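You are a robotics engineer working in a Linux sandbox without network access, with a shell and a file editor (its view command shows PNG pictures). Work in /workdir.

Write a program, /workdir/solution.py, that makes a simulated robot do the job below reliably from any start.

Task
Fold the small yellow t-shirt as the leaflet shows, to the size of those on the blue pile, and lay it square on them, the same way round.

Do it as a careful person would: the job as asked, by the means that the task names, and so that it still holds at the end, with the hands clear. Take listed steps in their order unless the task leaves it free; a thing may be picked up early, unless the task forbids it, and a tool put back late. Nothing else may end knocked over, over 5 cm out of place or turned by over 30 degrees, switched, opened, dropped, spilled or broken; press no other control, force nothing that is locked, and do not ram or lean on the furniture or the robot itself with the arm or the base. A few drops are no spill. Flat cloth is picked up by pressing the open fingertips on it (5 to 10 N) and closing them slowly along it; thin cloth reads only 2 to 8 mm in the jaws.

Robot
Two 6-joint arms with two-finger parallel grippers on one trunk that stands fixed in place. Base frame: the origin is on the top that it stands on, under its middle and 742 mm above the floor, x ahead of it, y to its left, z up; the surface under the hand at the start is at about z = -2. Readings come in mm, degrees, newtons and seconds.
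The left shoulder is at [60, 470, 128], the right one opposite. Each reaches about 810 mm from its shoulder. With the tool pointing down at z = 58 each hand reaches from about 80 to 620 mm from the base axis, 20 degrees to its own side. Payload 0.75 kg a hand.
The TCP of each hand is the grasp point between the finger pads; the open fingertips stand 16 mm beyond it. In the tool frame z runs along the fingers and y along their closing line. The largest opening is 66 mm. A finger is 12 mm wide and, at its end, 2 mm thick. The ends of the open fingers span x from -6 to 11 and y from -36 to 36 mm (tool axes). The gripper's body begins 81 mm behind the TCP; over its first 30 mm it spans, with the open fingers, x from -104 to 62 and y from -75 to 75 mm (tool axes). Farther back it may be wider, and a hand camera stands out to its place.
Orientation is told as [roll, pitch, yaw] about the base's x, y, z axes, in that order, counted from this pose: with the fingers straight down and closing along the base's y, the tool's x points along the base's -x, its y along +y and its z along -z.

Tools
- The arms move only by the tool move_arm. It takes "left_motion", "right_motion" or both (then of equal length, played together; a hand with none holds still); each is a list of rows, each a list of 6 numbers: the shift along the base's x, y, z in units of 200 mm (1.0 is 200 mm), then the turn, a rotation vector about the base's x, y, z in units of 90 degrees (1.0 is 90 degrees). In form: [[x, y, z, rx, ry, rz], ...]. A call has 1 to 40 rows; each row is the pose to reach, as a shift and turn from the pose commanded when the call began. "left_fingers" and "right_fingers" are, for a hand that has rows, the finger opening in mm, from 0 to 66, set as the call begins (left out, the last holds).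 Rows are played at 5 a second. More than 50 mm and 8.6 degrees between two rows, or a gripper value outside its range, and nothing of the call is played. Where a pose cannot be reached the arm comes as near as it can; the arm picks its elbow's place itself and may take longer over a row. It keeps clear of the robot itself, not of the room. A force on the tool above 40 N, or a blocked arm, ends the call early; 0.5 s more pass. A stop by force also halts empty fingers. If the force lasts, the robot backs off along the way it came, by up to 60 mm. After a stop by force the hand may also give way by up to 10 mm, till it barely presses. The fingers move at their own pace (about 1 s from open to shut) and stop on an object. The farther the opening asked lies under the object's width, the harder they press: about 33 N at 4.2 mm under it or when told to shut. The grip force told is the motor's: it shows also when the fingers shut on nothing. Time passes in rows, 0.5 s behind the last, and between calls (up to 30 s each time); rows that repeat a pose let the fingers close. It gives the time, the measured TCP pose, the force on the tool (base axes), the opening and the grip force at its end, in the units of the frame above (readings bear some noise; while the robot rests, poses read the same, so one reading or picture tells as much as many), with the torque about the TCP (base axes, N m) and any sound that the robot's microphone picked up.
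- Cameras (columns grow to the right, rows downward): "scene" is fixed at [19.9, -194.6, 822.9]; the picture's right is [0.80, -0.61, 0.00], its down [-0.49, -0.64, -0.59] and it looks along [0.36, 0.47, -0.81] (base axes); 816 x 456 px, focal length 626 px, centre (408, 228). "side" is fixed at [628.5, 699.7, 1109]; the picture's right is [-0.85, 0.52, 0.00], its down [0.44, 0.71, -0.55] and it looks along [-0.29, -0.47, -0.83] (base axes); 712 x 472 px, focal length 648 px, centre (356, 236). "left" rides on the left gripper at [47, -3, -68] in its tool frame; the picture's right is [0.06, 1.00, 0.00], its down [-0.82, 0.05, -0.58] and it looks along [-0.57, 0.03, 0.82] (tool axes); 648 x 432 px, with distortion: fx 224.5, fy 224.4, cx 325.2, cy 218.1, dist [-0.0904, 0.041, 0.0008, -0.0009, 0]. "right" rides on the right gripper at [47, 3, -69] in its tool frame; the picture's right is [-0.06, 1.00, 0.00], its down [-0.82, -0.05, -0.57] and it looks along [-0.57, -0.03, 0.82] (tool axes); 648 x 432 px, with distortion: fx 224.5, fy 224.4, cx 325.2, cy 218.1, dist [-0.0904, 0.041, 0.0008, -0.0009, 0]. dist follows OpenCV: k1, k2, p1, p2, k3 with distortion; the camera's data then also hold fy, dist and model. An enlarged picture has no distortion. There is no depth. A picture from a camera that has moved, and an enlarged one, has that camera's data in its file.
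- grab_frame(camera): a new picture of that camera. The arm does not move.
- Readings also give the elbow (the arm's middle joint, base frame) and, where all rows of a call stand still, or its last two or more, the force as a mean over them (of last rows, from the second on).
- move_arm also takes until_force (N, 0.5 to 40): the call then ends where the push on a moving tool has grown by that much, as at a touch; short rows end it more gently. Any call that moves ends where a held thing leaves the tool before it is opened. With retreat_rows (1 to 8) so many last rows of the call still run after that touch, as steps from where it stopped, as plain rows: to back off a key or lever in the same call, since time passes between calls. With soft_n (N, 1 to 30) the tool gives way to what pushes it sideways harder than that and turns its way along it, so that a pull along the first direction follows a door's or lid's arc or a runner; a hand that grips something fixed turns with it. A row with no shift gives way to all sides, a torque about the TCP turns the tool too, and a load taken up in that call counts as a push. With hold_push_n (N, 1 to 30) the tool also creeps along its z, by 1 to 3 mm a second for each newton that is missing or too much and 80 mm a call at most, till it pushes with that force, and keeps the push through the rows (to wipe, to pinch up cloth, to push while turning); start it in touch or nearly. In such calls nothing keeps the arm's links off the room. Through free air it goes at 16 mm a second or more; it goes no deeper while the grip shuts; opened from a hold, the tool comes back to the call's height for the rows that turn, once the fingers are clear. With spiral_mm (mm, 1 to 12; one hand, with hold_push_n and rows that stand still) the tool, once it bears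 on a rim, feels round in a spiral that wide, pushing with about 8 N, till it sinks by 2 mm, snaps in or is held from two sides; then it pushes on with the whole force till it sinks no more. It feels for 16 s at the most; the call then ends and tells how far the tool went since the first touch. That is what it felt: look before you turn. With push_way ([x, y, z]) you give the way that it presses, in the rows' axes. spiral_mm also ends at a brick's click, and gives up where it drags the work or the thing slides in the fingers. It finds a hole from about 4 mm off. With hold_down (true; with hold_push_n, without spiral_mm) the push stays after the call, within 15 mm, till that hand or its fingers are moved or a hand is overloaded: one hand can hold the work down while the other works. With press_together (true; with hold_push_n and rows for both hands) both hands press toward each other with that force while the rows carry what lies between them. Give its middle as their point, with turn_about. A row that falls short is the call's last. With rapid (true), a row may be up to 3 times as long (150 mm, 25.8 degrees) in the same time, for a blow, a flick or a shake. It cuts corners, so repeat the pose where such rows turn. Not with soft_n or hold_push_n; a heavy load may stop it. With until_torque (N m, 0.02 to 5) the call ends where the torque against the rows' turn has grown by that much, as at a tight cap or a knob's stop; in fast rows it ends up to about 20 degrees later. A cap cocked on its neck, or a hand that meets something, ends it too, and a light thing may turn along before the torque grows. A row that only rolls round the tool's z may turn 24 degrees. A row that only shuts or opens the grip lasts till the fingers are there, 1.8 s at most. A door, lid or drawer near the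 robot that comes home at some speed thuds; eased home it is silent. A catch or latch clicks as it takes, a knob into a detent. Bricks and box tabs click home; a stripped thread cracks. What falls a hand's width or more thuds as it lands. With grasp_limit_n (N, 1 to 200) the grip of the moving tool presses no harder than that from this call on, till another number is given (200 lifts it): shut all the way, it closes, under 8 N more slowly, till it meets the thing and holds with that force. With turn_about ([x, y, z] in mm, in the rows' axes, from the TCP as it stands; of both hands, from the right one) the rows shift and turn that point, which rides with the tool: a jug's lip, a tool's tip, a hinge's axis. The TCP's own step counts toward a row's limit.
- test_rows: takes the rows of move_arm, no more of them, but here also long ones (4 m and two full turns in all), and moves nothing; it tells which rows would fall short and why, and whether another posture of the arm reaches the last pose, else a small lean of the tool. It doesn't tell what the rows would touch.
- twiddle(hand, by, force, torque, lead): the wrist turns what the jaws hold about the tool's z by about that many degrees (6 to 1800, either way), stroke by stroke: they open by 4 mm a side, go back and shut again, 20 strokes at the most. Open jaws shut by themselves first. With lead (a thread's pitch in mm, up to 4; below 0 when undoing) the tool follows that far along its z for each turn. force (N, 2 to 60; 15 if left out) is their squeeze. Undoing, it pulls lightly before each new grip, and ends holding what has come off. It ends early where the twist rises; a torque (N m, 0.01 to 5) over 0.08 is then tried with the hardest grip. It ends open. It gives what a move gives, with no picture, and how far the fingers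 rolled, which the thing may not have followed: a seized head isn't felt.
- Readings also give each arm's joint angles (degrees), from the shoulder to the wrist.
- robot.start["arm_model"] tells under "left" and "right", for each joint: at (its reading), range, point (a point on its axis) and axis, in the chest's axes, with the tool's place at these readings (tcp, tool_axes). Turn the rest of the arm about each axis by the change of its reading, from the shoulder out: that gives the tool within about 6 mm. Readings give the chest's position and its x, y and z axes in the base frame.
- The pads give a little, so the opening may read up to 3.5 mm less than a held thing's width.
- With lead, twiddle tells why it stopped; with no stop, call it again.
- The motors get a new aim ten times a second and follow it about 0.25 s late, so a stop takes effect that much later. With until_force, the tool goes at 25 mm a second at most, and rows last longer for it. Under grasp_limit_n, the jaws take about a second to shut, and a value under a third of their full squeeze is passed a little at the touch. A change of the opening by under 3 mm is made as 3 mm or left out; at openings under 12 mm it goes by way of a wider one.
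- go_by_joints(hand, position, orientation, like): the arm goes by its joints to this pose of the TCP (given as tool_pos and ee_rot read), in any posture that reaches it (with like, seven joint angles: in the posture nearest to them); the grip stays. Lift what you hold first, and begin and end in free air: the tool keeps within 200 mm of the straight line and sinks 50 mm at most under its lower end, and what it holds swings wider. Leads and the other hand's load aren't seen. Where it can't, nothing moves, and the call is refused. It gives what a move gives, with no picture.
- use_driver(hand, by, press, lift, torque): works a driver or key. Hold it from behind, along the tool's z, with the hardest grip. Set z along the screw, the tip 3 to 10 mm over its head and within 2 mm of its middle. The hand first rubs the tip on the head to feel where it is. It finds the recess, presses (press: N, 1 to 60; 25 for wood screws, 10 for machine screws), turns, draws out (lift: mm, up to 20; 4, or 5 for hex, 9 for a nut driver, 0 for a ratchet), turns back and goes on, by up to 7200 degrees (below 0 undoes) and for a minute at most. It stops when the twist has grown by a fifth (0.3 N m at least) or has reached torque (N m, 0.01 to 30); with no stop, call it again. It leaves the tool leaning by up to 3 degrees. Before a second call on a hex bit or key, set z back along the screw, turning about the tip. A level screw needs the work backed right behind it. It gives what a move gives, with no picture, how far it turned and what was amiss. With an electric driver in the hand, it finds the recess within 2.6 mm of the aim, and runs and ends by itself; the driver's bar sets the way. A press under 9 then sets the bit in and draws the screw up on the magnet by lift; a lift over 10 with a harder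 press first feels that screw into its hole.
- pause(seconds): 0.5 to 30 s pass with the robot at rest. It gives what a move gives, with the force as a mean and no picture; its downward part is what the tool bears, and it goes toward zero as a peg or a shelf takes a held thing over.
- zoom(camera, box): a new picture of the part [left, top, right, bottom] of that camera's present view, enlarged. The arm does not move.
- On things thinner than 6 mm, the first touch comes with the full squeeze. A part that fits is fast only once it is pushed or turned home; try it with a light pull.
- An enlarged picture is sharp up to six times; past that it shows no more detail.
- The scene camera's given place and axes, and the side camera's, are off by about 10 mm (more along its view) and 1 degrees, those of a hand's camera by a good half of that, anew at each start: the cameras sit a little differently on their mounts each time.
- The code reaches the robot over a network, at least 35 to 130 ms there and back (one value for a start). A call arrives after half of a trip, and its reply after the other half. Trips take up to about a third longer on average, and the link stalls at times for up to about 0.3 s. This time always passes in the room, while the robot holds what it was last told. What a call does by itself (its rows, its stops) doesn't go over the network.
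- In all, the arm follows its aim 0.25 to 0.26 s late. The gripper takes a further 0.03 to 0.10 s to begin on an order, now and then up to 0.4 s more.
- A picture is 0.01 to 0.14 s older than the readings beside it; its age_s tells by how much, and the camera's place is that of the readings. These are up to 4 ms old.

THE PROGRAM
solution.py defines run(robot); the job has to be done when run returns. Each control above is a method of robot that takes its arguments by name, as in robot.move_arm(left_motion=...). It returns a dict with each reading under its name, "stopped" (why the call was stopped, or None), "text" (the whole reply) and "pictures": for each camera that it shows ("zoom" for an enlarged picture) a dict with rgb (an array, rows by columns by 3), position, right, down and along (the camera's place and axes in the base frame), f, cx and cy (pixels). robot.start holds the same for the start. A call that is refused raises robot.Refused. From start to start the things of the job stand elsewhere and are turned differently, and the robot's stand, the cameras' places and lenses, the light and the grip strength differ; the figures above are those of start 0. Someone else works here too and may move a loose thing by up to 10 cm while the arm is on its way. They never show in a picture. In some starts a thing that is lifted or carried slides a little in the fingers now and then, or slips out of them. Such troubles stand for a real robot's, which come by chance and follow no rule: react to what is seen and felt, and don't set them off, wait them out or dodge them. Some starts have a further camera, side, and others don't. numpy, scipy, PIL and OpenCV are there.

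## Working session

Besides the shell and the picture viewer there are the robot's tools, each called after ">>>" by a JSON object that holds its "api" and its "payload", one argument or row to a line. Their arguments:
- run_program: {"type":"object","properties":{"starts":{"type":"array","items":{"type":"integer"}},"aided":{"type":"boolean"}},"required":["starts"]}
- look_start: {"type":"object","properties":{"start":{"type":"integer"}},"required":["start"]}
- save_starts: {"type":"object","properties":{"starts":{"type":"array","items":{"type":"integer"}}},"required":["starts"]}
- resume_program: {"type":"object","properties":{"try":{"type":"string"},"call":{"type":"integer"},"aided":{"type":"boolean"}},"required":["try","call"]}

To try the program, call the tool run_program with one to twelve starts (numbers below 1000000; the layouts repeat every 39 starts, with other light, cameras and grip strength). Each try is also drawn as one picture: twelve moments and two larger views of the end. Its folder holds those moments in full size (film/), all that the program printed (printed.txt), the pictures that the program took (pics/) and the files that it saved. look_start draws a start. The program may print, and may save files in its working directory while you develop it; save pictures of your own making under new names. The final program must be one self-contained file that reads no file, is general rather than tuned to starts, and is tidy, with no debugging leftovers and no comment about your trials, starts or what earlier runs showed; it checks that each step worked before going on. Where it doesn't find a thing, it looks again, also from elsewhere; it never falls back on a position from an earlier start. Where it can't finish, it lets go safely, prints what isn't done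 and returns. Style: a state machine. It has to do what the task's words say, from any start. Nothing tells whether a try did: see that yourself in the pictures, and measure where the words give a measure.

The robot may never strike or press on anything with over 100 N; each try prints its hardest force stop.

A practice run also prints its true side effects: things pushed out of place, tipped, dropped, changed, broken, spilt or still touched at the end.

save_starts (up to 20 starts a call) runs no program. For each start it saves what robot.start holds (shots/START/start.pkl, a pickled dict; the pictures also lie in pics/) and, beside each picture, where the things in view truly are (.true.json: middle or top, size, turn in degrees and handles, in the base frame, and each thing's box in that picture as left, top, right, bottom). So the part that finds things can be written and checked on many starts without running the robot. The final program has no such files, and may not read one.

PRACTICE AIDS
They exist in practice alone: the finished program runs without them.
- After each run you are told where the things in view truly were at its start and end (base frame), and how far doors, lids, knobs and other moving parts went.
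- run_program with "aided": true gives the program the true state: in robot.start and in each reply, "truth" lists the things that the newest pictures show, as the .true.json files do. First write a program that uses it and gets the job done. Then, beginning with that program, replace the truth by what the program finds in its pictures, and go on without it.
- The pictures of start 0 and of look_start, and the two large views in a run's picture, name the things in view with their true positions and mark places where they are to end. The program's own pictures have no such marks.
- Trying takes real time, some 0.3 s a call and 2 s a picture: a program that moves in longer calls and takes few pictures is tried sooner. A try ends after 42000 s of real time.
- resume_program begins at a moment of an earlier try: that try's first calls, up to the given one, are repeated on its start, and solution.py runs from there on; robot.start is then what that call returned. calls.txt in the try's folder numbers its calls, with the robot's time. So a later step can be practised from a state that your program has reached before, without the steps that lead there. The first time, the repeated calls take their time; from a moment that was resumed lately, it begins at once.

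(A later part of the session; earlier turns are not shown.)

```bash
cd /workdir; sed -n 520,889p src/80_job.py
```

```text
            *self.arc(hand, move.start, move.end, fold, ridge)], fold.opening)
        return paths, dict(zip(paths, moves))

    def fold_over(self, options, way, fold):
        """Folds the cloth that way by the first of these sets of moves that is in reach.

        A sleeve comes farther with an outstretched arm and with a thick pinch, so the hand then stops sooner.
        One that is pinched askew does not turn over: it is swung round to lie lengthwise, and simply let go.
        """
        hands = self.hands
        paths, moves = first_possible(lambda moves: self.plan_fold(moves, way, fold), options)
        self.pinch(paths, fold.opening)
        skews = {hand: wrap(2 * (hands.ridge(hand) - bearing(normal(way)))) / 2 for hand in moves}
        arcs, askew = {}, [hand for hand in moves if moves[hand].sleeve and abs(skews[hand]) > 40 * DEG]
        for hand, move in moves.items():
            miss, skew = hands.tips(hand)[:2] - move.start, skews[hand] * (hand in askew)
            reach, thickness = norm(move.start - SHOULDER[hand][:2]), min(self.arms.opening(hand), 5)
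            sooner = 30 if skew else move.sleeve * (0.09 * (reach - 450) + 9 * (thickness - 3))
            end = move.end + miss - (2 * (miss @ way) + sooner) * way + 22 * skew * normal(way)
            arcs[hand] = self.arc(hand, move.start + miss, end, fold._replace(height=26) if skew else fold,
                                  hands.ridge(hand), -skew)
        hands.go(hands.plan_on(arcs), step=35)
        hands.settle({hand: stops[-1].point for hand, stops in arcs.items()})
        hands.let_uncurl([hand for hand in paths if hand not in askew], fold.release, way)
        if askew:
            hands.let_go(askew)

    def draw(self, now, goal, low, high):
        """Draws what lies between these corners of a frame to the goal, pressed at two places of its leading edge."""
        middle = (low + high) / 2
        way = unit(now.local(goal.place(middle)) - middle)
        rim = along_polyline([low, (high[0], low[1]), high, (low[0], high[1]), low], 4)
        ahead, aside = (rim - middle) @ way, (rim - middle) @ normal(way)
        frames = [Frame(x[:2], x[2]) for x in np.linspace(
            [*now.place(middle), now.angle], [*goal.place(middle), now.angle + wrap(goal.angle - now.angle)], 4)]

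        track = np.stack([frame.place(rim - middle) for frame in frames], 1)
        ahead -= 8 * (short_of(35, self.room.low, track) + short_of(30, self.room.tall, track))

        def plan(back):
            spots = [rim[np.argmax(ahead - 4 * abs(aside - side * max(64, 0.76 * aside.max())))] - middle - back * way
                     for side in (1, -1)]
            return self.share_out(spots, lambda hand, spot: [
                self.on_cloth(hand, Grasp(frame.place(spot + k * np.sign(spot @ normal(way)) * normal(way)),
                                          frame.angle + bearing(way)), 0.2) for k, frame in enumerate(frames)], 36)

        self.hands.drag(first_possible(plan, (0, 35)), 36)

    def could_fold(self, frame, need):
        """Whether the hands could go from where they pinch to where they let go with the shirt at this frame."""
        with contextlib.suppress(NoWay):
            for starts, ends in zip(need.pairs, need.ends):
                self.plan_fold(list(map(Move, frame.place(starts), frame.place(ends))), frame.along, HEM_FOLD)
            return True
        return False

    def make_way(self, need, worth=0.7):
        """Draws the shirt to where the next step has more room, if there is such a place."""
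        for goal in self.room.better(self.hem, need, worth if self.could_fold(self.hem, need) else -np.inf)[:6]:
            with contextlib.suppress(NoWay):
                if self.could_fold(goal, need):
                    self.draw(self.hem, goal, need.body.min(0) + (25, 28), need.body.max(0) - (50, 28))
                    self.hem = goal
                    return True
        return False

    def pile_side(self):
        return np.sign(self.hem.local(self.pile.frame.origin)[1])

    def cuff(self, side):
        """Where to pinch the sleeve's end, clear of the things around it."""
        cloth = self.sight.cloth
        u, v = self.hem.local(cloth.rim).T
        room = ROOM.sample(np.minimum(self.room.tall, self.room.low + 10), cloth.rim)
        return cloth.inside(cloth.rim[np.argmax(side * v - 0.2 * abs(u - 335)
                                                - 1.5 * np.maximum(0, 22 - room))], 10)

    def neck(self, frame):
        """How far to the side of this frame, which lies at the hem, the neck is; None if its notch does not show."""
        aside, likeness = find_neck(self.sight.cloth, frame)
        return aside if likeness > 0.72 and self.overhang() < 25 else None

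    def overhang(self):
        """How far the collar reaches beyond the table's edge."""
        return self.far_edge.local(self.hem.place((SHIRT_LENGTH, 0)))[0]

    def middle_line(self):
        """Where across the hem's frame the strip is to have its middle, near the hem and at the sleeves.

        The first crease is laid a little farther in, since it rolls outward when the shirt is drawn along.
        """
        if not self.folded:
            return -2 * self.pile_side(), (self.neck(self.hem) or 0.0) - 8 * self.pile_side()
        side = self.folded[0]
        u, v = self.hem.local(self.sight.cloth.rim).T
        return [side * np.clip((side * v)[abs(u - at) < 15].max(initial=0) - self.pile.width / 2 + less, -25, 25)
                for at, less in ((50, 4), (335, 1))]

    def fold_side(self):
        """Folds one side in by the hem's corner and the cuff, beginning with the side next to the pile."""
        self.undone = "the sides are not folded in"
        cloth, hem = self.sight.cloth, self.hem
        side = -self.folded[0] if self.folded else self.pile_side()
        low, high = self.middle_line()

        def over(point, middle, upward, share):
            u, v = hem.local(point)
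            return point, hem.place((u + upward, middle + side * share * self.pile.width - (v - middle) / 2))

        corner = Move(*over(cloth.inside(hem.place((28, side * HALF_HEM)), 8), low, -4, 0.79), strict=20)
        cuffs = [Move(*over(point, high, 10, 0.63), sleeve=True)
                 for point in np.linspace(self.cuff(side), hem.place((335, side * 150)), 4)]
        self.fold_over([[cuff, corner] for cuff in cuffs], -side * hem.across, SIDE_FOLD)
        self.folded.append(side)
        return self.check_side

    def find_folded(self):
        """Finds the shirt's frame anew from its creases and its straight edges."""
        cloth = self.look(7)
        rim = [along_polyline([(0, -60), (0, 60)], 12)]
        for side in (1, -1):
            v, end = (self.pile.width / 2, 380) if side in self.folded else (HALF_HEM + 3, 220)
            rim.append(along_polyline([(20, side * v), (end, side * v)], 12))
        self.hem, depths = cloth.fit(self.hem, np.concatenate(rim), 1.0)
        if np.median(abs(depths)) > 8:
            raise Trouble("the side did not fold straight")
        return cloth

    def too_far_out(self):
        """How much too far out each place of the rim lies on the side just folded; least is allowed at the sleeve."""
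        u, v = self.hem.local(self.sight.cloth.rim).T
        return self.folded[-1] * v - self.pile.width / 2 - np.where(abs(u - 315) < 45, 12, 22)

    def check_side(self):
        self.find_folded()
        if self.too_far_out().max() > 0 and self.steps[-4:].count(self.tuck_in) < 2:
            return self.tuck_in
        if len(self.folded) == 1:
            if self.make_way(need_of_side(-self.folded[0], True)):
                self.find_folded()
            return self.fold_side
        if abs(self.neck(self.hem) or 0) > 25:
            return self.assess
        for worth in (0.7, 5.0, 30.0):
            if not self.make_way(NEED_OF_HEM, worth):
                break
            self.find_folded()
        return self.fold_hem

    def tuck_in(self):
        """Lays in what still sticks out on the side just folded."""
        cloth, side = self.sight.cloth, self.folded[-1]
        point = cloth.inside(cloth.rim[self.too_far_out().argmax()], 8)
        u, v = self.hem.local(point)
        end = self.hem.place((325, side * np.clip(3 * (118 - side * v), -35, 35)) if u > 270 else (u, 35 * side))
        self.fold_over([[Move(point, end)]], -side * self.hem.across, SIDE_FOLD)
        return self.check_side

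    def fold_hem(self):
        """Takes the hem up to the collar, so far that the packet gets the pile's length.

        The shirt slips toward the lifted hem, unless its collar hangs over the table's edge.
        """
        self.undone = "the hem is not folded up"
        cloth, hem = self.sight.cloth, self.hem
        u, v = hem.local(cloth.rim).T
        at_hem, at_collar = np.r_[v[u < 25], 0], np.r_[v[abs(u - 360) < 10], 0]
        half, slip = np.clip(np.ptp(at_hem) / 2 - 16, 58, 68), 16 * (self.overhang() < 0)
        far = np.clip(u.max(), 424, 436) + 381 - slip - 2 * self.pile.length

        def move(side, aside):
            start = cloth.inside(hem.place((0, (at_hem.min() + at_hem.max()) / 2 + side * aside)), 9)
            end = far - hem.local(start)[0], (at_collar.min() + at_collar.max()) / 2 + side * (aside + 4)
            return Move(start, hem.place(end))

        self.fold_over([[move(side, half + wider) for side in (1, -1)] for wider in (0, 5, -5, 10)], hem.along, HEM_FOLD)
        self.make_way(NEED_OF_PACKET)
        return self.check_packet

    def check_packet(self):
        """On the table the packet is a little longer and narrower than it will be on the pile."""
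        self.undone = "the shirt is not folded to the pile's size"
        self.look_at_pile()
        self.packet = fit_block(self.look(10), self.hem.angle)
        return self.carry_to_pile if self.off_size(12, -4, 1.15) < 14 + self.rounds / 6 else self.assess

    def off_size(self, longer=6.5, wider=7, bulging=1.6):
        """How far the packet is from being square and this much larger than the pile's top."""
        packet, pile = self.packet, self.pile
        return max(abs(packet.length - longer - pile.length), abs(packet.width - wider - pile.width),
                   bulging * packet.bulge)

    # ------------------------------------------------------------ laying it on the pile

    def carry_stops(self, packet, held):
        """Stops that hang the packet up by these two places of its frame and lay it on the pile the other side up."""
        pile, top, frame = self.pile.frame, self.pile_top, packet.frame
        left = np.sign(frame.across[1])
        first, last = leftward(left * frame.across), leftward(-left * pile.across)
        (hang, off), (uneven, gap) = np.mean(held, 0), held[0] - held[1]
        gap, ridges, high, stops = max(122, abs(gap) - 3), dict.fromkeys(HANDS, 0.0), top + hang + 58, []
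        for share in (0.15, 0.45, 0.75, 1):
            stops.append(abreast(frame.place((hang - 0.7 * hang * share ** 1.5, off)), first, gap, high * share,
                                 ridges, 2.0, (0.8 * share - 0.6) * frame.along))
        touch, lie = np.array([-23, 12 * np.sign(pile.local((0, 0))[1]) - off]), np.array([hang, -off])
        for point, across in zip(round_the_mast(frame.place((0.3 * hang, off)), pile.place(touch), 7), between(first, last, 7)):
            stops.append(abreast(point, across, gap, high, ridges, 2.0, -0.5 * pile.along))
        for share in np.linspace(0, 1, 8):
            z = top + hang - 5 - (hang - 43) * share ** 1.25
            stops.append(abreast(pile.place(touch + share * (lie - touch)), last, gap, z, ridges, 3.0, -0.6 * pile.along))
        for pair, lying in zip(stops, np.r_[np.zeros(11), np.linspace(0, 1, 8)]):
            for hand, stop in pair.items():
                sag = self.hands.level[hand] - self.planner.table + give(hand, stop.point) / 2 - 4
                stop.point[:] += SIDE[hand] * uneven / 2 * at_height(lying * pile.along, 1 - lying) + sag * UP
        return by_hand(stops)

    def carry_to_pile(self):
        """Hangs the packet from all layers of its collar end, which keeps its folds shut, and lays it on the pile."""
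        self.undone = "the shirt is not on the pile"
        hands, packet, frame = self.hands, self.packet, self.packet.frame
        past_hem = max(55, 2 * packet.length - 395)
        opening = min(past_hem, OPEN)
        u, v = frame.local(self.sight.cloth.rim).T

        def plan(across):
            held = np.array([(u[abs(v - place) < 8].max(initial=packet.length - 35) + 6 - past_hem, place)
                             for place in np.sign(frame.across[1]) * np.array(across)])
            grips = {hand: Stop(at_height(frame.place(place + (opening / 2, 0)), hands.level[hand] + 4),
                                frame.angle + np.pi / 2, 3.0, True, slope=-0.15 * frame.along)
                     for hand, place in zip(HANDS, held)}
            ways = self.carry_stops(packet, held)
            return hands.plan_anew({hand: [grips[hand]._replace(yaw=way[0].yaw), *way] for hand, way in ways.items()},
                                   opening)[0]

        paths = first_possible(plan, [(64, -64), (69, -69), (46, -73), (73, -46)])
        paths = hands.pinch(paths, opening, dict.fromkeys(HANDS, -frame.along))
        ways = self.carry_stops(packet, frame.local([
            hands.tips(hand) + opening / 2 * hands.jaws_toward(hand, -frame.along) for hand in HANDS]))
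        paths = np.stack([hands.eased_apart([paths[hand][k] for hand in HANDS], [ways[hand][k].point for hand in HANDS])
                          for k in range(19)], 1)
        for begin, end, step in ((0, 12, 45), (12, 19, 30)):
            hands.go(dict(zip(HANDS, paths[:, begin:end])), step=step)
            hands.settle({hand: way[end - 1].point for hand, way in ways.items()}, 3)
        hands.let_uncurl(HANDS, OPEN, self.pile.frame.along)
        return self.check_pile

    def check_pile(self):
        """Measures the shirt on the pile and chooses what is still to be put right."""
        view, z = self.view_of_pile(), self.pile_top + 20
        self.sight = Sight(Outline(MAP, convex(self.shirt_in([view], z)[0])), mosaic([view], MAP, z), [view])
        self.set_pile(pile_under(view, self.pile, self.pile_top))
        self.undone = "the shirt is not folded neatly"
        pile, packet = with_rim(self.pile), fit_block(self.sight.cloth, self.pile.frame.angle)
        self.packet, since = packet, self.steps_since(self.carry_to_pile)
        if not self.print_shows() or self.off_size() > 35:
            return self.take_off
        rumpled, collar = rumples(self.sight.image, packet), find_collar(self.sight.image, packet)
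        if since.count(self.uncurl) < (2 if rumpled > 0.15 else 1):
            return self.uncurl
        if self.off_size() > 25 or abs(collar) > 20 + self.rounds / 10 or rumpled > 0.155 + self.rounds / 2000:
            return self.take_off
        self.undone = "the shirt does not lie square on the pile"
        off = pile.frame.local(corners_of(packet)) - pile.frame.local(corners_of(pile))
        short, aside = off[:2].mean(0)
        tolerance, tries = (14, 1) if short < -3 else (10, 2)
        if abs(off).max() > tolerance and max(short, abs(aside)) > 4 and since.count(self.square_up) < tries:
            return self.square_up
        if max(abs(off).max() - 1, self.off_size()) > 15 + self.rounds / 15:
            return self.take_off
        return self.check_edges

    def check_edges(self):
        """Looks down each side in turn, since what hangs over the pile's edge is hidden from above its middle."""
        self.undone = "a part of the shirt sticks out"
        for side in (1, -1):
            shirt = Outline(MAP, self.shirt_in([self.view_of_pile(side)], self.pile_top + 15)[0])
            if sticking_out(shirt, self.packet, side) > 10 + self.rounds / 15:
                return self.take_off
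        self.undone = None
        return self.finish

    def on_packet(self, local, slope):
        """A stop for pressing on the shirt on the pile with the jaws lengthwise."""
        frame = self.packet.frame
        return Stop(at_height(frame.place(local), self.pile_top + 12), frame.angle + np.pi / 2, 3.0, True,
                    slope=slope * frame.along)

    def uncurl(self):
        """Holds the chest down with one finger of each hand and strokes the collar end flat with the other."""
        hands, along = self.hands, self.packet.frame.along
        paths = first_possible(
            lambda across: self.share_out(across, lambda hand, v: [self.on_packet((self.packet.length - 58, v), 0.17)], 40),
            [(60, -60), (0,), (45,), (-45,)])
        hands.press({hand: path[0] for hand, path in paths.items()}, 12)
        hands.keep_one_finger(paths, OPEN, along)
        self.arms.play({hand: [shifted(hand, self.arms.joints(hand), at_height(on * along, rise))
                               for on, rise in ((0, 15), (10, 35), (15, 70))] for hand in paths})
        return self.check_pile

    def square_up(self):
        """Takes the shirt by its folded end, or over the pile if that end hangs down, and draws it to the pile's end."""
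        hands, frame, pile = self.hands, self.packet.frame, with_rim(self.pile)
        short = pile.frame.local(frame.origin)[0]
        inset = 24 - short if short < -3 else 12
        paths = first_possible(
            lambda across: self.share_out([across], lambda hand, v: [self.on_packet((inset, v), 0.0)], 36),
            (0, 30, -30, 55, -55))
        hands.press({hand: path[0] for hand, path in paths.items()}, 36)
        hands.keep_one_finger(paths, 0, frame.along)
        shift = pile.frame.place((min((pile.length - self.packet.length) / 2, short, 4), 0)) - frame.origin
        goals = {hand: hands.tips(hand) + at_height(shift, 14.0) for hand in paths}
        hands.nudge({hand: (give(hand, goal) + 16) * UP for hand, goal in goals.items()})
        hands.settle(goals, 4)
        hands.let_uncurl(paths, 40, -frame.along)
        return self.check_pile

    def take_off(self):
        """Lifts the shirt straight up off the pile by a corner of its collar end, to fold it anew."""
        if self.steps.count(self.carry_to_pile) >= MOST_LAYINGS or self.rounds > MOST_ROUNDS - 14:
            return self.finish
        tips = sorted(corners_of(self.packet)[2:], key=lambda tip: abs(tip[1]))
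        return self.hang_from([Grasp(self.sight.cloth.inside(tip, 30), self.packet.frame.angle) for tip in tips], 330)

    # ------------------------------------------------------------ ending

    def put_down(self):
        """Lets the shirt hang from one hand, lays it on the free part of the table and gets the hands clear."""
        hands = self.hands
        holders = sorted((hand for hand in hands.holding if self.arms.opening(hand) >= 0.5),
                         key=lambda hand: SIDE[hand] * self.pile.frame.origin[1])[:1]
        hands.holding = set(holders)
        hands.let_go([hand for hand in HANDS if hand not in holders])
        for hand in holders:
            hands.travel({OTHER[hand]: [parked(OTHER[hand])]})
            hands.go(first_possible(lambda place: hands.plan_on(
                {hand: self.rope_stops(hand, hands.tips(hand) + 30 * UP, 0.0, place)}), self.places["rope"][:4]), step=70)
            hands.let_go([hand])

    def recover(self, state, trouble):
        """Lets go safely after a step has failed, and names the state that takes a new look."""
        print("%s: %s" % (state.__name__, str(trouble)[:80]))
        try:
            self.put_down()
        except (Trouble, self.robot.Refused):
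            self.hands.holding = set()
            with contextlib.suppress(self.robot.Refused):
                self.arms.play({hand: [shifted(hand, self.arms.joints(hand), 40 * UP)] for hand in HANDS}, 30)
        if state == self.finish:
            return self.finish if self.steps.count(state) < 3 else None
        if not self.places:
            return self.look_around if self.failures < 3 else None
        if self.failures > MOST_FAILURES:
            return self.finish
        if state in (self.make_room, self.check_packet, self.check_pile, self.check_edges) and self.failures < 2:
            return state
        return self.check_pile if state in (self.uncurl, self.square_up) else self.assess

    def finish(self):
        """Puts the leaflet back where it stood and takes the hands clear."""
        if self.leaflet_home:
            self.look_at_leaflet()
            self.slide_leaflet(self.leaflet_home)
            if norm(self.leaflet.origin - self.leaflet_home.origin) > 25:
                raise Trouble("the leaflet is not back in its place")
            self.leaflet_home = None
        self.hands.travel({hand: [parked(hand)] for hand in HANDS}, OPEN)


def run(robot):
    Job(robot).run()
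```

```bash
cd /workdir; cat src/10_head.py src/60_cloth.py src/70_hands.py
```

```text
"""Folds the yellow t-shirt as the leaflet shows and lays it on the blue pile.

Lengths are in mm and in the base frame, angles in radians unless a name says otherwise.
A pose is a pair (point between the fingertips, tool axes as columns).
"""
import contextlib
import itertools
from collections import namedtuple

import cv2
import numpy as np
from scipy import ndimage
from scipy.optimize import least_squares
from scipy.spatial.transform import Rotation
from scipy.stats import theilslopes

HANDS = ("left", "right")
OTHER = {"left": "right", "right": "left"}
SIDE = {"left": 1.0, "right": -1.0}
UP = np.array([0.0, 0.0, 1.0])
DEG = np.pi / 180


# ---------------------------------------------------------------- small geometry

def norm(v):
    return np.linalg.norm(v, axis=-1)


def unit(v):
    v = np.asarray(v, float)
    return v / (norm(v)[..., None] + 1e-12)


def heading(angle):
    return np.array([np.cos(angle), np.sin(angle)])


def bearing(v):
    return np.arctan2(v[1], v[0])


def normal(v):
    return np.array([-v[1], v[0]])


def wrap(angle):
    return (angle + np.pi) % (2 * np.pi) - np.pi


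def at_height(xy, z):
    xy = np.asarray(xy, float)[..., :2]
    return np.concatenate([xy, np.broadcast_to(z, xy.shape[:-1])[..., None]], -1)


def turn(vector):
    return Rotation.from_rotvec(vector).as_matrix()


def turn_between(first, second):
    return Rotation.from_matrix(second @ np.swapaxes(first, -1, -2)).as_rotvec()



# ---------------------------------------------------------------- the shirt's shape

# The flat shirt in its own frame: u runs from the hem to the collar, v across from the middle.
HALF_HEM, SHIRT_LENGTH = 155.0, 425.0
HALF_BODY = np.array([(0, HALF_HEM), (375, HALF_HEM), (SHIRT_LENGTH, 50)])
HALF_STRIP = np.array([(0, 90), (408, 90), (SHIRT_LENGTH, 50)])
HALF_COLLAR = np.array([(415, 0), (416, 18), (427, 50), (412, 76)])
SLEEVE = np.array([(245, HALF_HEM), (243, 205), (318, 252), (375, HALF_HEM)])


class Frame:
    """A place and a direction on the table."""

    def __init__(self, origin, angle):
        self.origin, self.angle = np.array(origin, float), angle
        self.along, self.across = heading(angle), normal(heading(angle))

    def place(self, local):
        return self.origin + np.asarray(local, float) @ [self.along, self.across]

    def local(self, xy):
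        return (np.asarray(xy)[..., :2] - self.origin) @ np.transpose([self.along, self.across])


def along_polyline(corners, step):
    corners = np.asarray(corners, float)
    return np.concatenate([np.linspace(a, b, 1 + int(norm(a - b) / step), endpoint=False)
                           for a, b in zip(corners, corners[1:])])


def both_sides(half):
    half = np.atleast_2d(half)
    return np.r_[half, half * [1, -1]]


class Outline:
    """What a thing covers of the table."""

    def __init__(self, grid, mask):
        self.grid, self.mask = grid, mask
        self.points = grid.xy[mask]
        self.area = len(self.points) * grid.cell ** 2
        inside, outside = (cv2.distanceTransform(np.uint8(part), cv2.DIST_L2, 5) for part in (mask, ~mask))
        self.field = cv2.GaussianBlur(inside - outside - (mask - 0.5), (0, 0), 1) * grid.cell
        contour = max(cv2.findContours(np.uint8(mask), cv2.RETR_EXTERNAL, cv2.CHAIN_APPROX_NONE)[0], key=len)
        self.rim = grid.place(contour[:, 0])
        self.bends = grid.place(cv2.approxPolyDP(contour, 7 / grid.cell, True)[:, 0])

    def core(self):
        return np.average(self.points, 0, self.field[self.mask] ** 4)

    def depth(self, xy):
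        """How far inside the outline these places lie."""
        return self.grid.sample(self.field, xy)

    def inward(self, tip, reach=40):
        """The way into the cloth from a place on its rim, and the share of the cloth around that place."""
        near = self.points[norm(self.points - tip) < reach]
        return unit(near.mean(0) - tip), len(near) * self.grid.cell ** 2 / (np.pi * reach ** 2)

    def farthest(self, way, around, reach):
        near = self.rim[norm(self.rim - around) < max(reach, norm(self.rim - around).min() + 5)]
        return near[np.argmax(near @ way)]

    def inside(self, near, inset):
        """The place this far inside the rim, where the rim is nearest."""
        edge = self.rim[norm(self.rim - near).argmin()]
        return edge + inset * self.inward(edge, 20)[0]

    def tips(self):
        """The outline's corners, each with the share of cloth around it."""
        shares = [self.inward(bend)[1] for bend in self.bends]
        return [(bend, share) for bend, share in zip(self.bends, shares) if share < 0.43]

    def fit(self, frame, rim, stiffness=10.0):
        """Moves the frame so that these points of its own, a little sheared or widened, lie on the rim.

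        Gives the frame and the points' depths.
        """
        def misfit(x):
            bent = rim + np.outer(rim[:, 1], x[3:]) / HALF_HEM
            return np.r_[self.depth(Frame(frame.origin + x[:2], frame.angle + x[2] / 200).place(bent)),
                         np.tile(x[3:], 20) * stiffness / 10]
        x = least_squares(misfit, np.zeros(5), loss="cauchy", f_scale=3, max_nfev=30).x
        return Frame(frame.origin + x[:2], frame.angle + x[2] / 200), misfit(x)[:len(rim)]


def find_hem(cloth):
    """The frame of the straight end that looks most like the hem, and how well it does (0 to 1)."""
    sides = [along_polyline([(5, side * HALF_HEM), (125, side * HALF_HEM)], 10) for side in (1, -1)]
    end = along_polyline([(0, 5 - HALF_HEM), (0, HALF_HEM)], 10)
    best = (None, 0.0)
    for (a, _), (b, _) in itertools.permutations(cloth.tips(), 2):
        frame = Frame((a + b) / 2, bearing(normal(b - a)))
        if not 250 < norm(a - b) < 345 or cloth.depth(frame.place((80, 0))) < 30:
            continue
        frame, depths = cloth.fit(frame, np.concatenate([*sides, end]), 1.0)
        parts = np.split(np.exp(-(depths / 10) ** 2), [len(sides[0]), 2 * len(sides[0])])
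        u, v = frame.local(cloth.rim).T
        beyond = np.maximum(-u, abs(v) - HALF_HEM)[u < 125].max(initial=0)
        likeness = np.prod([part.mean() for part in parts]) ** (1 / 3) * np.exp(-(beyond / 55) ** 4)
        best = max(best, (frame, likeness), key=lambda found: found[1])
    return best


def find_neck(cloth, hem):
    """How far to the side of the hem's frame the collar's notch lies, and how well the outline fits it (0 to 1)."""
    rim = both_sides(along_polyline(HALF_COLLAR, 7))
    tried = np.array(list(itertools.product(range(-30, 21, 2), range(-40, 41, 2), np.linspace(-0.2, 0.2, 9))))[:, None]
    points = rim + tried[..., :2] + tried[..., 2:] * np.outer(rim[:, 1], (1, 0))
    likeness = np.exp(-(cloth.depth(hem.place(points)) / 3) ** 2).mean(1)
    return tried[likeness.argmax(), 0, 1], likeness.max()


# A folded thing: the frame at the middle of its square end, its size, and how far its outline is off square.
Block = namedtuple("Block", "frame length width bulge dent")


def middle_of(block):
    return block.frame.place((block.length / 2, 0))


def corners_of(block):
    return block.frame.place([(u, side * block.width / 2) for u in (0, block.length) for side in (1, -1)])


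def sticking_out(outline, block, side):
    """How far anything reaches beyond the straight line along this side of a folded shirt."""
    u, v = (block.frame.local(outline.rim) * [1, side]).T
    edge = (u > 15) & (u < block.length - 30) & (v > 62)
    if edge.sum() < 10:
        raise Trouble("the shirt's edge does not show")
    slope = theilslopes(v[edge], u[edge])[0]
    return (v - slope * u)[edge].max() - np.median((v - slope * u)[edge])


def fit_block(outline, angle):
    """Measures a folded shirt whose collar points about that way."""
    frame = Frame(outline.points.mean(0), angle)
    for _ in range(4):
        u, v = frame.local(outline.rim).T
        band = (u > u.min() + 25) & (u < u.max() - 45) & (abs(v) > 40)
        sides = [band & (v * sign > 0) for sign in (1, -1)]
        if min(side.sum() for side in sides) < 10:
            raise Trouble("it has no straight sides")
        slope = np.mean([theilslopes(v[side][::3], u[side][::3])[0] for side in sides])
        frame = Frame(frame.origin, frame.angle + slope)
    left, right = (np.median(v[side]) for side in sides)
    foot = (u < 0) & (v < left - 20) & (v > right + 20)
    if not foot.any():
        raise Trouble("it has no straight end")
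    end = np.median(u[foot])
    beyond = np.maximum.reduce([v - left, right - v, end - u])
    return Block(Frame(frame.place((end, (left + right) / 2)), frame.angle), u.max() - end, left - right,
                 beyond.max(), -beyond[band | foot].min())


# ---------------------------------------------------------------- what the hands can do

# The way of a hand that lets a fold go: share of the opening along the jaws, way onward, and rise.
UNCURLING = [(0.25, 0, 2), (0.5, 0, 4), (0.5, 3, 6), (0.5, 20, 22), (0.5, 25, 55)]


def parked(hand):
    return inverse(hand, np.array([280, SIDE[hand] * 420, 260.0]), tool_axes(-SIDE[hand] * 0.3))


def looking(hand, target, distance, yaw):
    """Joints with which the hand's camera has the target in the middle of its clear view."""
    for lean in sorted(np.arange(-30, 60, 3) * DEG, key=abs):
        axes = tool_axes(yaw, lean, azimuth(hand, target))
        q = inverse(hand, target - axes @ ([47, 0, -84] + distance * np.array([-0.14, 0, 0.99])), axes)
        if joint_room(q) > 0.08:
            return q
    raise NoWay("the camera cannot be brought there")


def give(hand, point):
    """How far the soft arm has to aim beyond a surface to press on it with about 8 N."""
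    return norm(point[:2] - SHOULDER[hand][:2]) / 48


def between(first, last, count):
    return np.linspace(first, last, count + 1)[1:]


class Hands:
    """Travels, looks, pinches cloth, carries it and lets it go."""

    def __init__(self, robot):
        self.arms, self.planner = Arms(robot), Planner()
        self.holding, self.level, self.fingers, self.white = set(), {}, {}, {}

    def joints(self):
        return {hand: self.arms.joints(hand) for hand in HANDS}

    def tips(self, hand):
        return self.arms.pose(hand)[0]

    def ridge(self, hand):
        """The bearing of the ridge of cloth between the jaws."""
        return bearing(self.arms.aim(hand)[1][:, 1]) - np.pi / 2

    def go(self, paths, fingers=None, **options):
        """Plays joint paths; returns whether they ended at the force asked for."""
        fault = self.arms.play(paths, fingers, **options)
        if fault and ("until_force" not in options or "left the tool" in fault or "reach" in fault):
            raise Trouble(fault)
        for hand in self.holding:
            if self.arms.opening(hand) < 0.5:
                raise Trouble("the %s hand holds nothing" % hand)
        return bool(fault)

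    def nudge(self, shifts, fingers=None, **options):
        return self.go({hand: [shifted(hand, self.arms.joints(hand), shift)]
                        for hand, shift in shifts.items()}, fingers, **options)

    def travel(self, ways, fingers=None):
        """Takes empty hands through free air to the first joints of their ways, and on along these."""
        start = self.joints()
        paths = self.planner.free_way(start, {**start, **{hand: way[0] for hand, way in ways.items()}})
        self.go({hand: [*paths[hand][1:], *way[1:]] for hand, way in ways.items()}, fingers, step=90)
        for hand in ways:
            self.arms.hangs_free(hand)

    def plan_on(self, ways):
        now = self.joints()
        return self.planner.plan(ways, now, {hand: now[hand] for hand in HANDS if hand not in ways})[0]

    def plan_anew(self, ways, opening):
        return self.planner.plan(ways, {}, {hand: parked(hand) for hand in HANDS if hand not in ways}, opening)

    def view(self, hand):
        view = self.arms.view(hand)
        view.clear, view.white = ~grown(self.fingers[hand], 4), self.white[hand]
        return view

    def hover(self, postures, opening):
        """Brings hands above these postures, parks an idle one, and gives what each lags by."""
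        ways = {hand: [parked(hand)] * 2 for hand in HANDS if hand not in self.holding}
        ways.update({hand: [shifted(hand, q, height * UP) for height in (80, 35)] for hand, q in postures.items()})
        self.travel(ways, dict.fromkeys(postures, opening))
        return {hand: (forward(hand, q)[0] - self.tips(hand)) * [1, 1, 0] for hand, q in postures.items()}

    def press(self, postures, opening):
        """Sets the open fingertips down at these postures till they press with 5 N or a little more."""
        lag = self.hover(postures, opening)
        depth = {hand: give(hand, self.tips(hand)) for hand in postures}
        self.go({hand: [shifted(hand, q, lag[hand] + z * UP) for z in (18, 9, 4, 5 - depth[hand])]
                 for hand, q in postures.items()})
        for _ in range(16):
            light = [hand for hand in postures if self.arms.force(hand)[2] < 5]
            if not light:
                return
            self.nudge({hand: -0.4 * depth[hand] * UP for hand in light})
        raise Trouble("the fingers feel nothing under them")

    def pinch(self, paths, opening, inward):
        """Pinches up cloth at the beginning of the paths, or farther inward; gives the rest of the paths."""
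        empty = list(paths)
        for deeper in (0, 11, 24):
            self.press({hand: shifted(hand, paths[hand][0], at_height(deeper * inward[hand], 0.0))
                        for hand in empty}, opening)
            if self.arms.play({hand: [self.arms.joints(hand)] for hand in empty}, 0, hold_push_n=5):
                self.nudge(dict.fromkeys(empty, 0), 0)
            else:
                for hand in empty:
                    self.arms.pressed(hand, give(hand, self.tips(hand)))
            self.holding |= {hand for hand in empty if self.arms.opening(hand) >= 0.7}
            empty = [hand for hand in empty if hand not in self.holding]
            if not empty:
                return {hand: path[1:] for hand, path in paths.items()}
            self.nudge(dict.fromkeys(empty, 45 * UP))
        self.nudge(dict.fromkeys(paths, 15 * UP))
        self.let_go(paths)
        raise Trouble("the pinch caught nothing")

    def drag(self, paths, opening):
        """Presses the fingertips on the cloth and keeps them pressed along the paths."""
        self.press({hand: path[0] for hand, path in paths.items()}, opening)
        beyond = {hand: self.arms.aim(hand)[0] - forward(hand, path[0])[0] for hand, path in paths.items()}
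        self.go({hand: [shifted(hand, q, beyond[hand]) for q in path[1:]] for hand, path in paths.items()},
                step=14, hold_push_n=2)
        for hand in paths:
            self.arms.pressed(hand, 0.6 * give(hand, self.tips(hand)))
        self.nudge(dict.fromkeys(paths, 70 * UP))

    def eased_apart(self, postures, points):
        """Both hands' joints near these postures, with the fingertips at the points and room between the arms."""
        first = np.concatenate([shifted(hand, q, point - forward(hand, q)[0]) for hand, q, point in zip(HANDS, postures, points)])
        low, high = np.tile(JOINT_LOW, 2), np.tile(JOINT_HIGH, 2)

        def misfit(x):
            arms = list(zip(HANDS, x.reshape(2, 6)))
            gap = min(gap_between(*(body(hand, q - as_read * self.arms.errors[hand][:6], 10) for hand, q in arms))
                      for as_read in (False, True))
            room = np.array([self.planner.clearance(hand, body(hand, q, 10)) for hand, q in arms])
            return np.r_[np.ravel([forward(hand, q)[0] for hand, q in arms]) - np.ravel(points), 25 * (x - first),
                         0.5 * max(0, 18 - gap), np.maximum(0, 5 - room)]

        return least_squares(misfit, np.clip(first, low, high), bounds=(low, high), max_nfev=12).x.reshape(2, 6)

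    def settle(self, goals, rounds=2):
        """Makes up for what the soft arms have fallen short of these places by."""
        for _ in range(rounds):
            misses = {hand: (goal - self.tips(hand)) * [1, 1, 0.6] for hand, goal in goals.items()}
            misses = {hand: miss for hand, miss in misses.items() if norm(miss) > 8 / rounds}
            if misses:
                self.nudge(misses)

    def let_go(self, hands, opening=30.0):
        self.holding -= set(hands)
        self.nudge(dict.fromkeys(hands, 0), opening)
        self.go({hand: [shifted(hand, self.arms.joints(hand), rise * UP - 6 * self.arms.aim(hand)[1][:, 2])
                        for rise in (15, 60)] for hand in hands})

    def jaws_toward(self, hand, way):
        jaws = self.arms.aim(hand)[1][:, 1]
        return np.sign(jaws[:2] @ way) * jaws

    def keep_one_finger(self, hands, opening, way):
        """Changes the opening and moves that way by half as much, so that one finger stays where it presses."""
        change = max(abs(opening - self.arms.opening(hand)) for hand in hands)
        self.go({hand: [shifted(hand, self.arms.joints(hand), share * change / 2 * self.jaws_toward(hand, way))
                        for share in between(0.25, 1, round(change / 20))] for hand in hands}, opening)

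    def let_uncurl(self, hands, opening, away):
        """Opens with one finger going up and the other away, so that the doubled edge can spring straight."""
        self.holding -= set(hands)
        self.nudge(dict.fromkeys(hands, 0), 16)
        paths, widths = {}, {}
        for hand in hands:
            now, jaws = self.arms.joints(hand), self.jaws_toward(hand, away)
            wanted = min(6, self.planner.clearance(hand, body(hand, now, 32)) - 1)
            for widths[hand], room in ((opening, 1), (32, 1), (32, 0.5), (32, 0.25), (32, 0)):
                paths[hand] = [shifted(hand, now, at_height(room * (part * jaws[:2] + on * away), part * abs(jaws[2]) + rise))
                               for part, on, rise in np.multiply(UNCURLING, [widths[hand], 1, 1])]
                if self.planner.clearance(hand, body(hand, np.array(paths[hand]), widths[hand])).min() > wanted:
                    break
        if self.arms.play(paths, widths):
            self.nudge(dict.fromkeys(hands, 50 * UP))

    def middle(self):
        return (self.tips("left") + self.tips("right"))[:2] / 2

    def gap(self):
        return norm((self.tips("left") - self.tips("right"))[:2])

    def draw_apart(self, postures):
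        """Goes toward these postures till the cloth between the hands is taut."""
        for _ in range(3):
            if not self.go({hand: [q] for hand, q in postures.items()}, step=12, until_force=5.5):
                return
            apart = unit(self.tips("left") - self.tips("right"))
            self.nudge({hand: SIDE[hand] * 6 * apart for hand in HANDS})
            if (self.arms.force("right") - self.arms.force("left")) @ apart > 9:
                return
```

```bash
cd /workdir; cat src/65_room.py; cat src/30_view.py; cat exp/off.py; cat ver.py; cat ends.py; ls runs | tail -5
```

```text
# ---------------------------------------------------------------- the other things on the table

MAP = Grid((-180, -520), (600, 560), 1.5)
CARD_LEAN, CARD_HALF_WIDTH, CARD_HEIGHT = 28 * DEG, 210.0, 265.0
LEAST_PILE_HEIGHT = 35.0


def middle_of_drawings(views, frame, table):
    """Where along the leaflet's foot its row of yellow drawings has its middle."""
    across, up = np.meshgrid(np.arange(-550, 550, 2.0), np.arange(160, 260, 2.0))
    face = at_height(frame.place(np.stack([up * np.sin(CARD_LEAN), across], -1)), table + up * np.cos(CARD_LEAN))
    yellow, seen = 0, 0
    for view in views:
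        image, clear = view.colours_at(face)
        yellow, seen = yellow + (is_yellow(image) & clear), seen + clear
    drawn = across[0, (yellow > 0.5 * seen + 0.6).sum(0) > 2]
    return (drawn[0] + drawn[-1]) / 2 if len(drawn) and abs(np.ptp(drawn) - 378) < 35 else np.inf


def find_leaflet(views, points, table):
    """The frame at the middle of the leaflet's foot, pointing to its back, from points on its print."""
    height = points[:, 2] - table
    points = points[(height > 12) & (height < CARD_HEIGHT) & (points[:, 0] > 250) & (norm(points) < 900)]
    setback, high = (points[:, 2] - table) * np.tan(CARD_LEAN), points[:, 2] > table + 60
    if high.sum() < 30:
        return None
    votes = []
    for angle in np.arange(-50, 50) * DEG:
        feet = np.sort((points[:, :2] @ heading(angle) - setback)[high])
        counts = np.searchsorted(feet, feet + 12) - np.arange(len(feet))
        votes.append((counts.max(), angle, feet[counts.argmax()] + 6))
    _, angle, foot = max(votes)
    frame = Frame(foot * heading(angle), angle)
    u, v = frame.local(points).T
    middle = middle_of_drawings(views, frame, table) - 10
    on_card = (abs(u - setback) < 10) & (abs(v - middle) < CARD_HALF_WIDTH)
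    if on_card.sum() < 50 or np.ptp(points[on_card, 2]) < 80:
        return None
    slope, shift = np.polyfit(v[on_card], (u - setback)[on_card], 1)
    return Frame(frame.place((shift + slope * middle, middle)), angle - slope)


def leaflet_box(frame, table):
    axes = spin(2, frame.angle) @ spin(1, CARD_LEAN)
    return Box(at_height(frame.origin, table) + axes @ [60, 0, 150], axes, (60, CARD_HALF_WIDTH + 10, 155))


def find_pile(views, z, before=None):
    """The pile's top as a block, from views that have the whole of it between them."""
    blue, seen = 0, 0
    for view in views:
        image, clear = view.colours(MAP, z)
        blue, seen = blue + (is_blue(image) & clear), seen + clear
    mask = ndimage.binary_fill_holes(largest_part(grown(grown(grown(blue > 0.7 * seen, 2), -5), 3)))
    if not 25000 < mask.sum() * MAP.cell ** 2 < 70000:
        return None
    outline = Outline(MAP, mask)
    corners = cv2.boxPoints(cv2.minAreaRect(np.float32(outline.rim)))
    frame = Frame(corners.mean(0), bearing(max(np.diff(corners, axis=0), key=norm)))
    if before:
        return fit_block(outline, frame.angle + np.pi * (frame.along @ before.frame.along < 0))
    u, v = frame.local(outline.points).T
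    shade = np.log(mosaic(views, MAP, z)[..., 2] + 0.02)
    lines = abs(cv2.GaussianBlur(shade, (0, 0), 1.5) - cv2.GaussianBlur(shade, (0, 0), 4))[mask]

    def collar_signs(depth):
        """The collar's end has sloping shoulders, and the collar's seams show near it."""
        return np.log(lines[(depth > 18) & (depth < 60) & (abs(v) < 50)].mean()) - 2 * np.log((depth < 16).sum())

    turned = collar_signs(u - u.min()) > collar_signs(u.max() - u)
    return fit_block(outline, frame.angle + np.pi * turned)


def with_rim(pile):
    """The pile with the rounded rim that lies around its top."""
    return pile._replace(frame=Frame(pile.frame.place((-2.5, 0)), pile.frame.angle), length=pile.length + 5, width=pile.width + 5)


def height_of(block, points):
    """The height of a folded thing's top, from the points in space that lie on it."""
    u, v = block.frame.local(points).T
    on_top = (u > 15) & (u < block.length - 25) & (abs(v) < block.width / 2 - 15) & (abs(points[:, 2] - 50) < 50)
    return np.median(points[on_top, 2]) if on_top.sum() >= 5 else None


def pile_under(view, pile, z):
    """Where the pile has got to under the shirt, from what still shows of its rim."""
    image, clear = view.colours(MAP, z)
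    shirt = convex(largest_part(grown(is_yellow(image) & clear, -1)))
    rim = Outline(MAP, largest_part(grown(grown(shirt | is_blue(image) & clear, 3), -3))).rim[::3]
    shows = Outline(MAP, shirt).depth(rim) < -5

    def moved(x):
        return Frame(Frame(middle_of(pile) + x[:2], pile.frame.angle + x[2] / 100).place((-pile.length / 2, 0)),
                     pile.frame.angle + x[2] / 100)

    def misfit(x):
        u, v = moved(x).local(rim).T
        depth = np.minimum.reduce([u, pile.width / 2 - abs(v), pile.length - 0.35 * abs(abs(v) - 48) - u])
        return np.r_[np.where(shows, depth, np.maximum(depth, 0)), np.tile(x / 8, 200)]

    return pile._replace(frame=moved(least_squares(misfit, np.zeros(3), loss="soft_l1", f_scale=3).x))


def find_collar(image, block):
    """How far from a folded shirt's middle the dark arcs of its collar lie."""
    shade = np.log(image[..., 0] + 0.02)
    dark = np.clip(cv2.GaussianBlur(shade, (0, 0), 3) - cv2.GaussianBlur(shade, (0, 0), 0.8), -0.04, 0.04) / 0.04
    dark *= grown(is_yellow(image), -2)
    tried = np.array(list(itertools.product(range(-14, 15, 2), range(-44, 45, 2), range(36, 57, 5), range(42, 59, 4))))
    arc = heading(np.linspace(115, 245, 21) * DEG).T
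    plainness = np.mean([MAP.sample(dark, block.frame.place(tried[:, None, :2] + (block.length, 0)
                                                            + (tried[:, None, 2:] - band) * arc))
                         for band in (0, 11)], (0, 2))
    return tried[plainness.argmax(), 1]


def rumples(image, block):
    """How strong the shadows are at a folded shirt's collar end, most of all on the chest below the collar."""
    from_end = block.length - block.frame.local(MAP.xy)[..., 0]
    end = grown(ndimage.binary_fill_holes(largest_part(is_yellow(image))), -3) & (from_end < 95)
    shade = np.log(image[..., 0] + 0.02) * end
    fine, coarse = (cv2.GaussianBlur(shade, (0, 0), blur) / (cv2.GaussianBlur(np.float32(end), (0, 0), blur) + 1e-6)
                    for blur in (1.3, 4.5))
    return sum((fine - coarse)[part].std() for part in (end, end & (from_end > 48)))


def convex(mask):
    if not mask.any():
        raise Trouble("the shirt is not found")
    return MAP.fill(cv2.convexHull(np.float32(MAP.xy[mask]))[:, 0])


def pile_box(pile, top):
    return Box(at_height(middle_of(pile), top - 50), spin(2, pile.frame.angle), (pile.length / 2 + 3, pile.width / 2 + 5, 50))


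def find_far_edge(views, table):
    """The frame, pointing outward, on the straight line ahead across which the colour changes most."""
    grid = Grid((200, -420), (680, 420), 3.0)
    image = mosaic(views, grid, table)
    bare = ~grown(is_yellow(image) | is_blue(image) | (image.sum(-1) < 0.1), 4)
    xy, colours, steps = grid.xy[bare], np.log(image[bare] + 0.02), []
    colours += 3 * (colours - colours.mean(1, keepdims=True))
    for angle in np.arange(-25, 26) * DEG:
        strips = np.clip((xy @ heading(angle) - 340) / 3, 0, 90).astype(int)
        means = np.array([np.bincount(strips, channel, 91) for channel in colours.T]) / (np.bincount(strips, None, 91) + 1)
        step = norm((means[:, 5:-1] - means[:, 1:-5]).T)
        steps.append((step.max(), angle, 350 + 3 * step.argmax()))
    _, angle, distance = max(steps)
    return Frame(distance * heading(angle), angle)


# ---------------------------------------------------------------- pictures

class Grid:
    """A map of the table seen from above: rows run along x, columns along y."""

    def __init__(self, low, high, cell):
        self.low, self.cell = np.array(low, float), cell
        self.xy = np.stack(np.meshgrid(*(np.arange(a, b, cell) for a, b in zip(low, high)),
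                                       indexing="ij"), -1)
        self.shape = self.xy.shape[:2]

    def pixel(self, xy):
        return ((np.asarray(xy)[..., :2] - self.low) / self.cell)[..., ::-1]

    def place(self, pixel):
        return self.low + self.cell * np.asarray(pixel)[..., ::-1]

    def sample(self, image, xy):
        index = np.moveaxis(np.atleast_2d(self.pixel(xy))[..., ::-1], -1, 0)
        values = ndimage.map_coordinates(image, index, order=1, mode="nearest", output=float)
        return values.reshape(np.shape(xy)[:-1])

    def fill(self, polygon):
        image = np.zeros(self.shape, np.uint8)
        cv2.fillPoly(image, [np.int32(np.round(self.pixel(polygon) * 16))], 1, shift=4)
        return image > 0


def disc(radius):
    return cv2.getStructuringElement(cv2.MORPH_ELLIPSE, (2 * radius + 1,) * 2)


def grown(mask, radius):
    change = cv2.dilate if radius > 0 else cv2.erode
    return change(mask.astype(np.uint8), disc(abs(radius))) > 0


def largest_part(mask):
    labels, count = ndimage.label(mask)
    if count == 0:
        return mask
    return labels == 1 + np.argmax(np.bincount(labels.ravel())[1:])


class View:
    """A hand camera's picture with the camera's place."""

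    def __init__(self, hand, picture, reply):
        self.hand, self.rgb = hand, np.ascontiguousarray(picture["rgb"])
        self.matrix = np.array([[picture["f"], 0, picture["cx"]],
                                [0, picture.get("fy", picture["f"]), picture["cy"]], [0, 0, 1.0]])
        self.dist = np.array(picture.get("dist", np.zeros(5)), float)
        self.position = np.array(picture["position"], float)
        self.axes = np.column_stack([picture[name] for name in ("right", "down", "along")])
        point, axes = read_pose(reply, hand)
        self.joints = inverse(hand, point, axes)
        self.mount = (axes.T @ (self.position - point), axes.T @ self.axes)
        self.clear, self.white = np.ones(self.rgb.shape[:2], bool), np.full(3, 200.0)

    def correct(self, errors):
        """Moves the camera to its true place, given the joints' offsets and the mount's errors."""
        point, axes = forward(self.hand, self.joints + errors[:6])
        self.position = point + axes @ (self.mount[0] + errors[9:])
        self.axes = axes @ turn(errors[6:9]) @ self.mount[1]

    def project(self, points):
        local = (points - self.position) @ self.axes
        depth = np.maximum(local[..., 2], 1e-3)
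        x, y = np.clip(local[..., 0] / depth, -9, 9), np.clip(local[..., 1] / depth, -9, 9)
        k1, k2, p1, p2, k3 = self.dist
        r = x * x + y * y
        gain = 1 + r * (k1 + r * (k2 + r * k3))
        bent = np.stack([x * gain + 2 * p1 * x * y + p2 * (r + 2 * x * x),
                         y * gain + 2 * p2 * x * y + p1 * (r + 2 * y * y)], -1)
        return np.clip(bent * np.diag(self.matrix)[:2] + self.matrix[:2, 2] - 0.5, -9999, 9999)

    def local_rays(self, pixels):
        pixels = np.float64(pixels).reshape(-1, 1, 2) + 0.5
        flat = cv2.undistortPointsIter(pixels, self.matrix, self.dist, None, None, (3, 30, 1e-9))
        return unit(at_height(flat.reshape(-1, 2), 1.0))

    def on_level(self, pixels, z):
        rays = self.local_rays(pixels) @ self.axes.T
        return (self.position + rays * ((z - self.position[2]) / rays[:, 2])[:, None])[:, :2]

    def laid_on(self, points, *images):
        """The images of this view, laid on a grid of points."""
        pixels = np.float32(self.project(points))
        return [cv2.remap(np.float32(image) if image.dtype == bool else image, pixels, None,
                          cv2.INTER_LINEAR) for image in images]

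    def colours_at(self, points):
        """The colours on a grid of points as shares of the table's white, and where they are seen."""
        image, clear = self.laid_on(points, np.float32((self.rgb + 4.0) / (self.white + 4)), self.clear)
        return image, clear > 0.99

    def colours(self, grid, z):
        return self.colours_at(at_height(grid.xy, z))


def table_white(views):
    pixels = np.concatenate([view.rgb[:170:3, ::3].reshape(-1, 3) for view in views])
    return np.median(pixels[pixels.min(1) >= np.percentile(pixels.min(1), 60)], 0)


def mosaic(views, grid, z):
    """The views joined on the level z, each place taken from those that see it most steeply."""
    total, weights = 0.0, 1e-9
    for view in views:
        image, seen = view.colours(grid, z)
        steepness = unit(at_height(grid.xy, z) - view.position)[..., 2]
        weight = np.minimum(cv2.distanceTransform(np.uint8(seen), cv2.DIST_L2, 3) / 12, 1) * steepness ** 12
        total, weights = total + image * weight[..., None], weights + weight
    return np.float32(total / weights[..., None])


def is_yellow(image):
    red, green, blue = np.moveaxis(cv2.GaussianBlur(image, (0, 0), 0.8), -1, 0)
    return (blue < 0.66 * np.minimum(red, 1.15 * green)) & (red > 0.12)


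def is_blue(image):
    red, green, blue = np.moveaxis(cv2.GaussianBlur(image, (0, 0), 0.8), -1, 0)
    return (blue > 1.35 * red) & (blue > red + 0.12) & (blue > green)

exec(open('/workdir/dev.py').read())
import pickle as _pk,glob,os
note=print
exec(open('/workdir/exp/par.py').read()); exec(open('/workdir/exp/rest.py').read())
class RB:
    start=_pk.load(open('/workdir/shots/0/start.pkl','rb')); Refused=KeyError
def job(run,s):
    j=Par(RB); restore(j,f'{run}_start{s}'); j.dir=f'/workdir/runs/{run}_start{s}'; return j
_V={}
class _J: leaflet=None
def see(j,n):
    t,im=_pk.load(open(f'{j.dir}/o{n:03d}.pkl','rb')); im=np.float32(im)
    if j.dir not in _V: _V.clear(); _V[j.dir]=runviews(j.dir)[0]
    V=_V[j.dir]; vs=[V[k] for k in (n-1,n) if k in V]+[V[k] for k in (n-4,n-3) if n-4 in V and n-3 in V]
    m=Job.shirt_in(_J,vs,3)[0]; j.sight=Sight(Outline(MAP,m),im,[]); j.truth=t; return j.sight.cloth
def verbose(j):
    P=j.planner; op=P.plan; og=P.gaps; G=[]
    P.gaps=lambda *a:(G.append(og(*a)),G[-1])[1]
    def plan(ways,*a):
        G.clear()
        try: r=op(ways,*a); print('  ok',round(r[1],2),G and G[0].round()); return r
        except NoWay as e: print('  NOWAY',e,G and G[0].round(),{h:w[0].point.round() for h,w in ways.items()}); j.ways=ways; raise
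    P.plan=plan
class Done(Exception): pass
def stop(*a,**k): raise Done()
exec(open('/workdir/clean.py').read())
run=sys.argv[1]; ims=[]
for d in sorted(glob.glob(f'runs/{run}_start*')):
    s=int(d.split('start')[1]); V,b=cleanviews(run,s); top=b['foot_top_z'][1]; ks=list(V)
    p0=find_pile([V[k] for k in ks[:16]],top); p0=find_pile([V[ks[16]]],top,p0) or p0
    v=V[ks[-1]]
    for k in ks[::-1]:
        if k-1 not in V and k+1 not in V: v=V[k]; break
    pile=None
    for k in ks[::-1]:
        if k-1 not in V and k+1 not in V:
            try: pile=find_pile([V[k]],top,p0)
            except Trouble: pile=None
            if pile and pile.dent<15 and not is_yellow(V[k].colours(MAP,top)[0])[MAP.fill(corners_of(pile))].mean()>.1: break
    pile=with_rim(pile_under(v,pile,top)); z=top+20
    cl=Outline(MAP,convex(Job.shirt_in(_J,[v],z)[0])); im=mosaic([v],MAP,z); pk=fit_block(cl,pile.frame.angle)
    off=pile.frame.local(corners_of(pk))-pile.frame.local(corners_of(pile))
    print(s,'true pile',b['size'][:2],'seen %d x %d'%(pile.length,pile.width),'shirt %d x %d bulge %d'%(pk.length,pk.width,pk.bulge),'turn %d'%(wrap(pk.frame.angle-pile.frame.angle)/DEG),'corners off',np.int_(off.round()).tolist(),'collar',find_collar(im,pk),'rumple %.3f'%rumples(im,pk))
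    uu,vv=np.meshgrid(np.arange(150,-150,-.72),np.arange(135,-135,-.72),indexing='ij'); P=pile.frame.place(np.stack([uu+pile.length/2,vv],-1))
    c=cv2.remap(v.rgb,np.float32(v.project(at_height(P,z))),None,cv2.INTER_CUBIC)[...,::-1].copy()
    cv2.rectangle(c,(int((135-pile.width/2)/.72),int((150-pile.length/2)/.72)),(int((135+pile.width/2)/.72),int((150+pile.length/2)/.72)),(0,0,255),1)
    cv2.putText(c,str(s),(3,16),0,.6,(0,0,255),2); ims.append(c)
while len(ims)%4: ims.append(ims[0]*0)
cv2.imwrite('v/a.png',np.vstack([np.hstack(ims[i:i+4]) for i in range(0,len(ims),4)]))
import cv2,glob,sys,json,numpy as np
ims=[]
for d in sorted(glob.glob(f'runs/{sys.argv[1]}_start*')):
    im=cv2.imread(sorted(glob.glob(d+'/film/*.png'))[-1]); k=im.shape[1]/cv2.imread(d+'/pics/000_scene.png').shape[1]
    p=json.load(open(d+'/pics/000_scene.json')); s=d.split('start')[1]
    T=[t for f in glob.glob(f'shots/{int(s)%39}/pics/*.true.json') for t in json.load(open(f))['things'] if 'blue' in t['name']]; c=np.array(max(T,key=lambda t:t['centre'][2])['centre'])+[0,0,15]
    l=(c-p['position'])@np.column_stack([p[k] for k in('right','down','along')]); cx,cy=k*(l[:2]/l[2]*p['f']+[p['cx'],p['cy']]); r=k*165*p['f']/l[2]
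    M=np.array([[200/r,0,200-cx*200/r],[0,200/r,180-cy*200/r]]); c=cv2.warpAffine(im,M,(400,360),flags=cv2.INTER_CUBIC); cv2.putText(c,s,(3,16),0,.6,(0,0,255),2); ims.append(c)
while len(ims)%4: ims.append(ims[0]*0)
cv2.imwrite('v/b.png',np.vstack([np.hstack(ims[i:i+4]) for i in range(0,len(ims),4)]))
032_start1749
032_start1760
032_start1762
032_start1779
032_start1783
```

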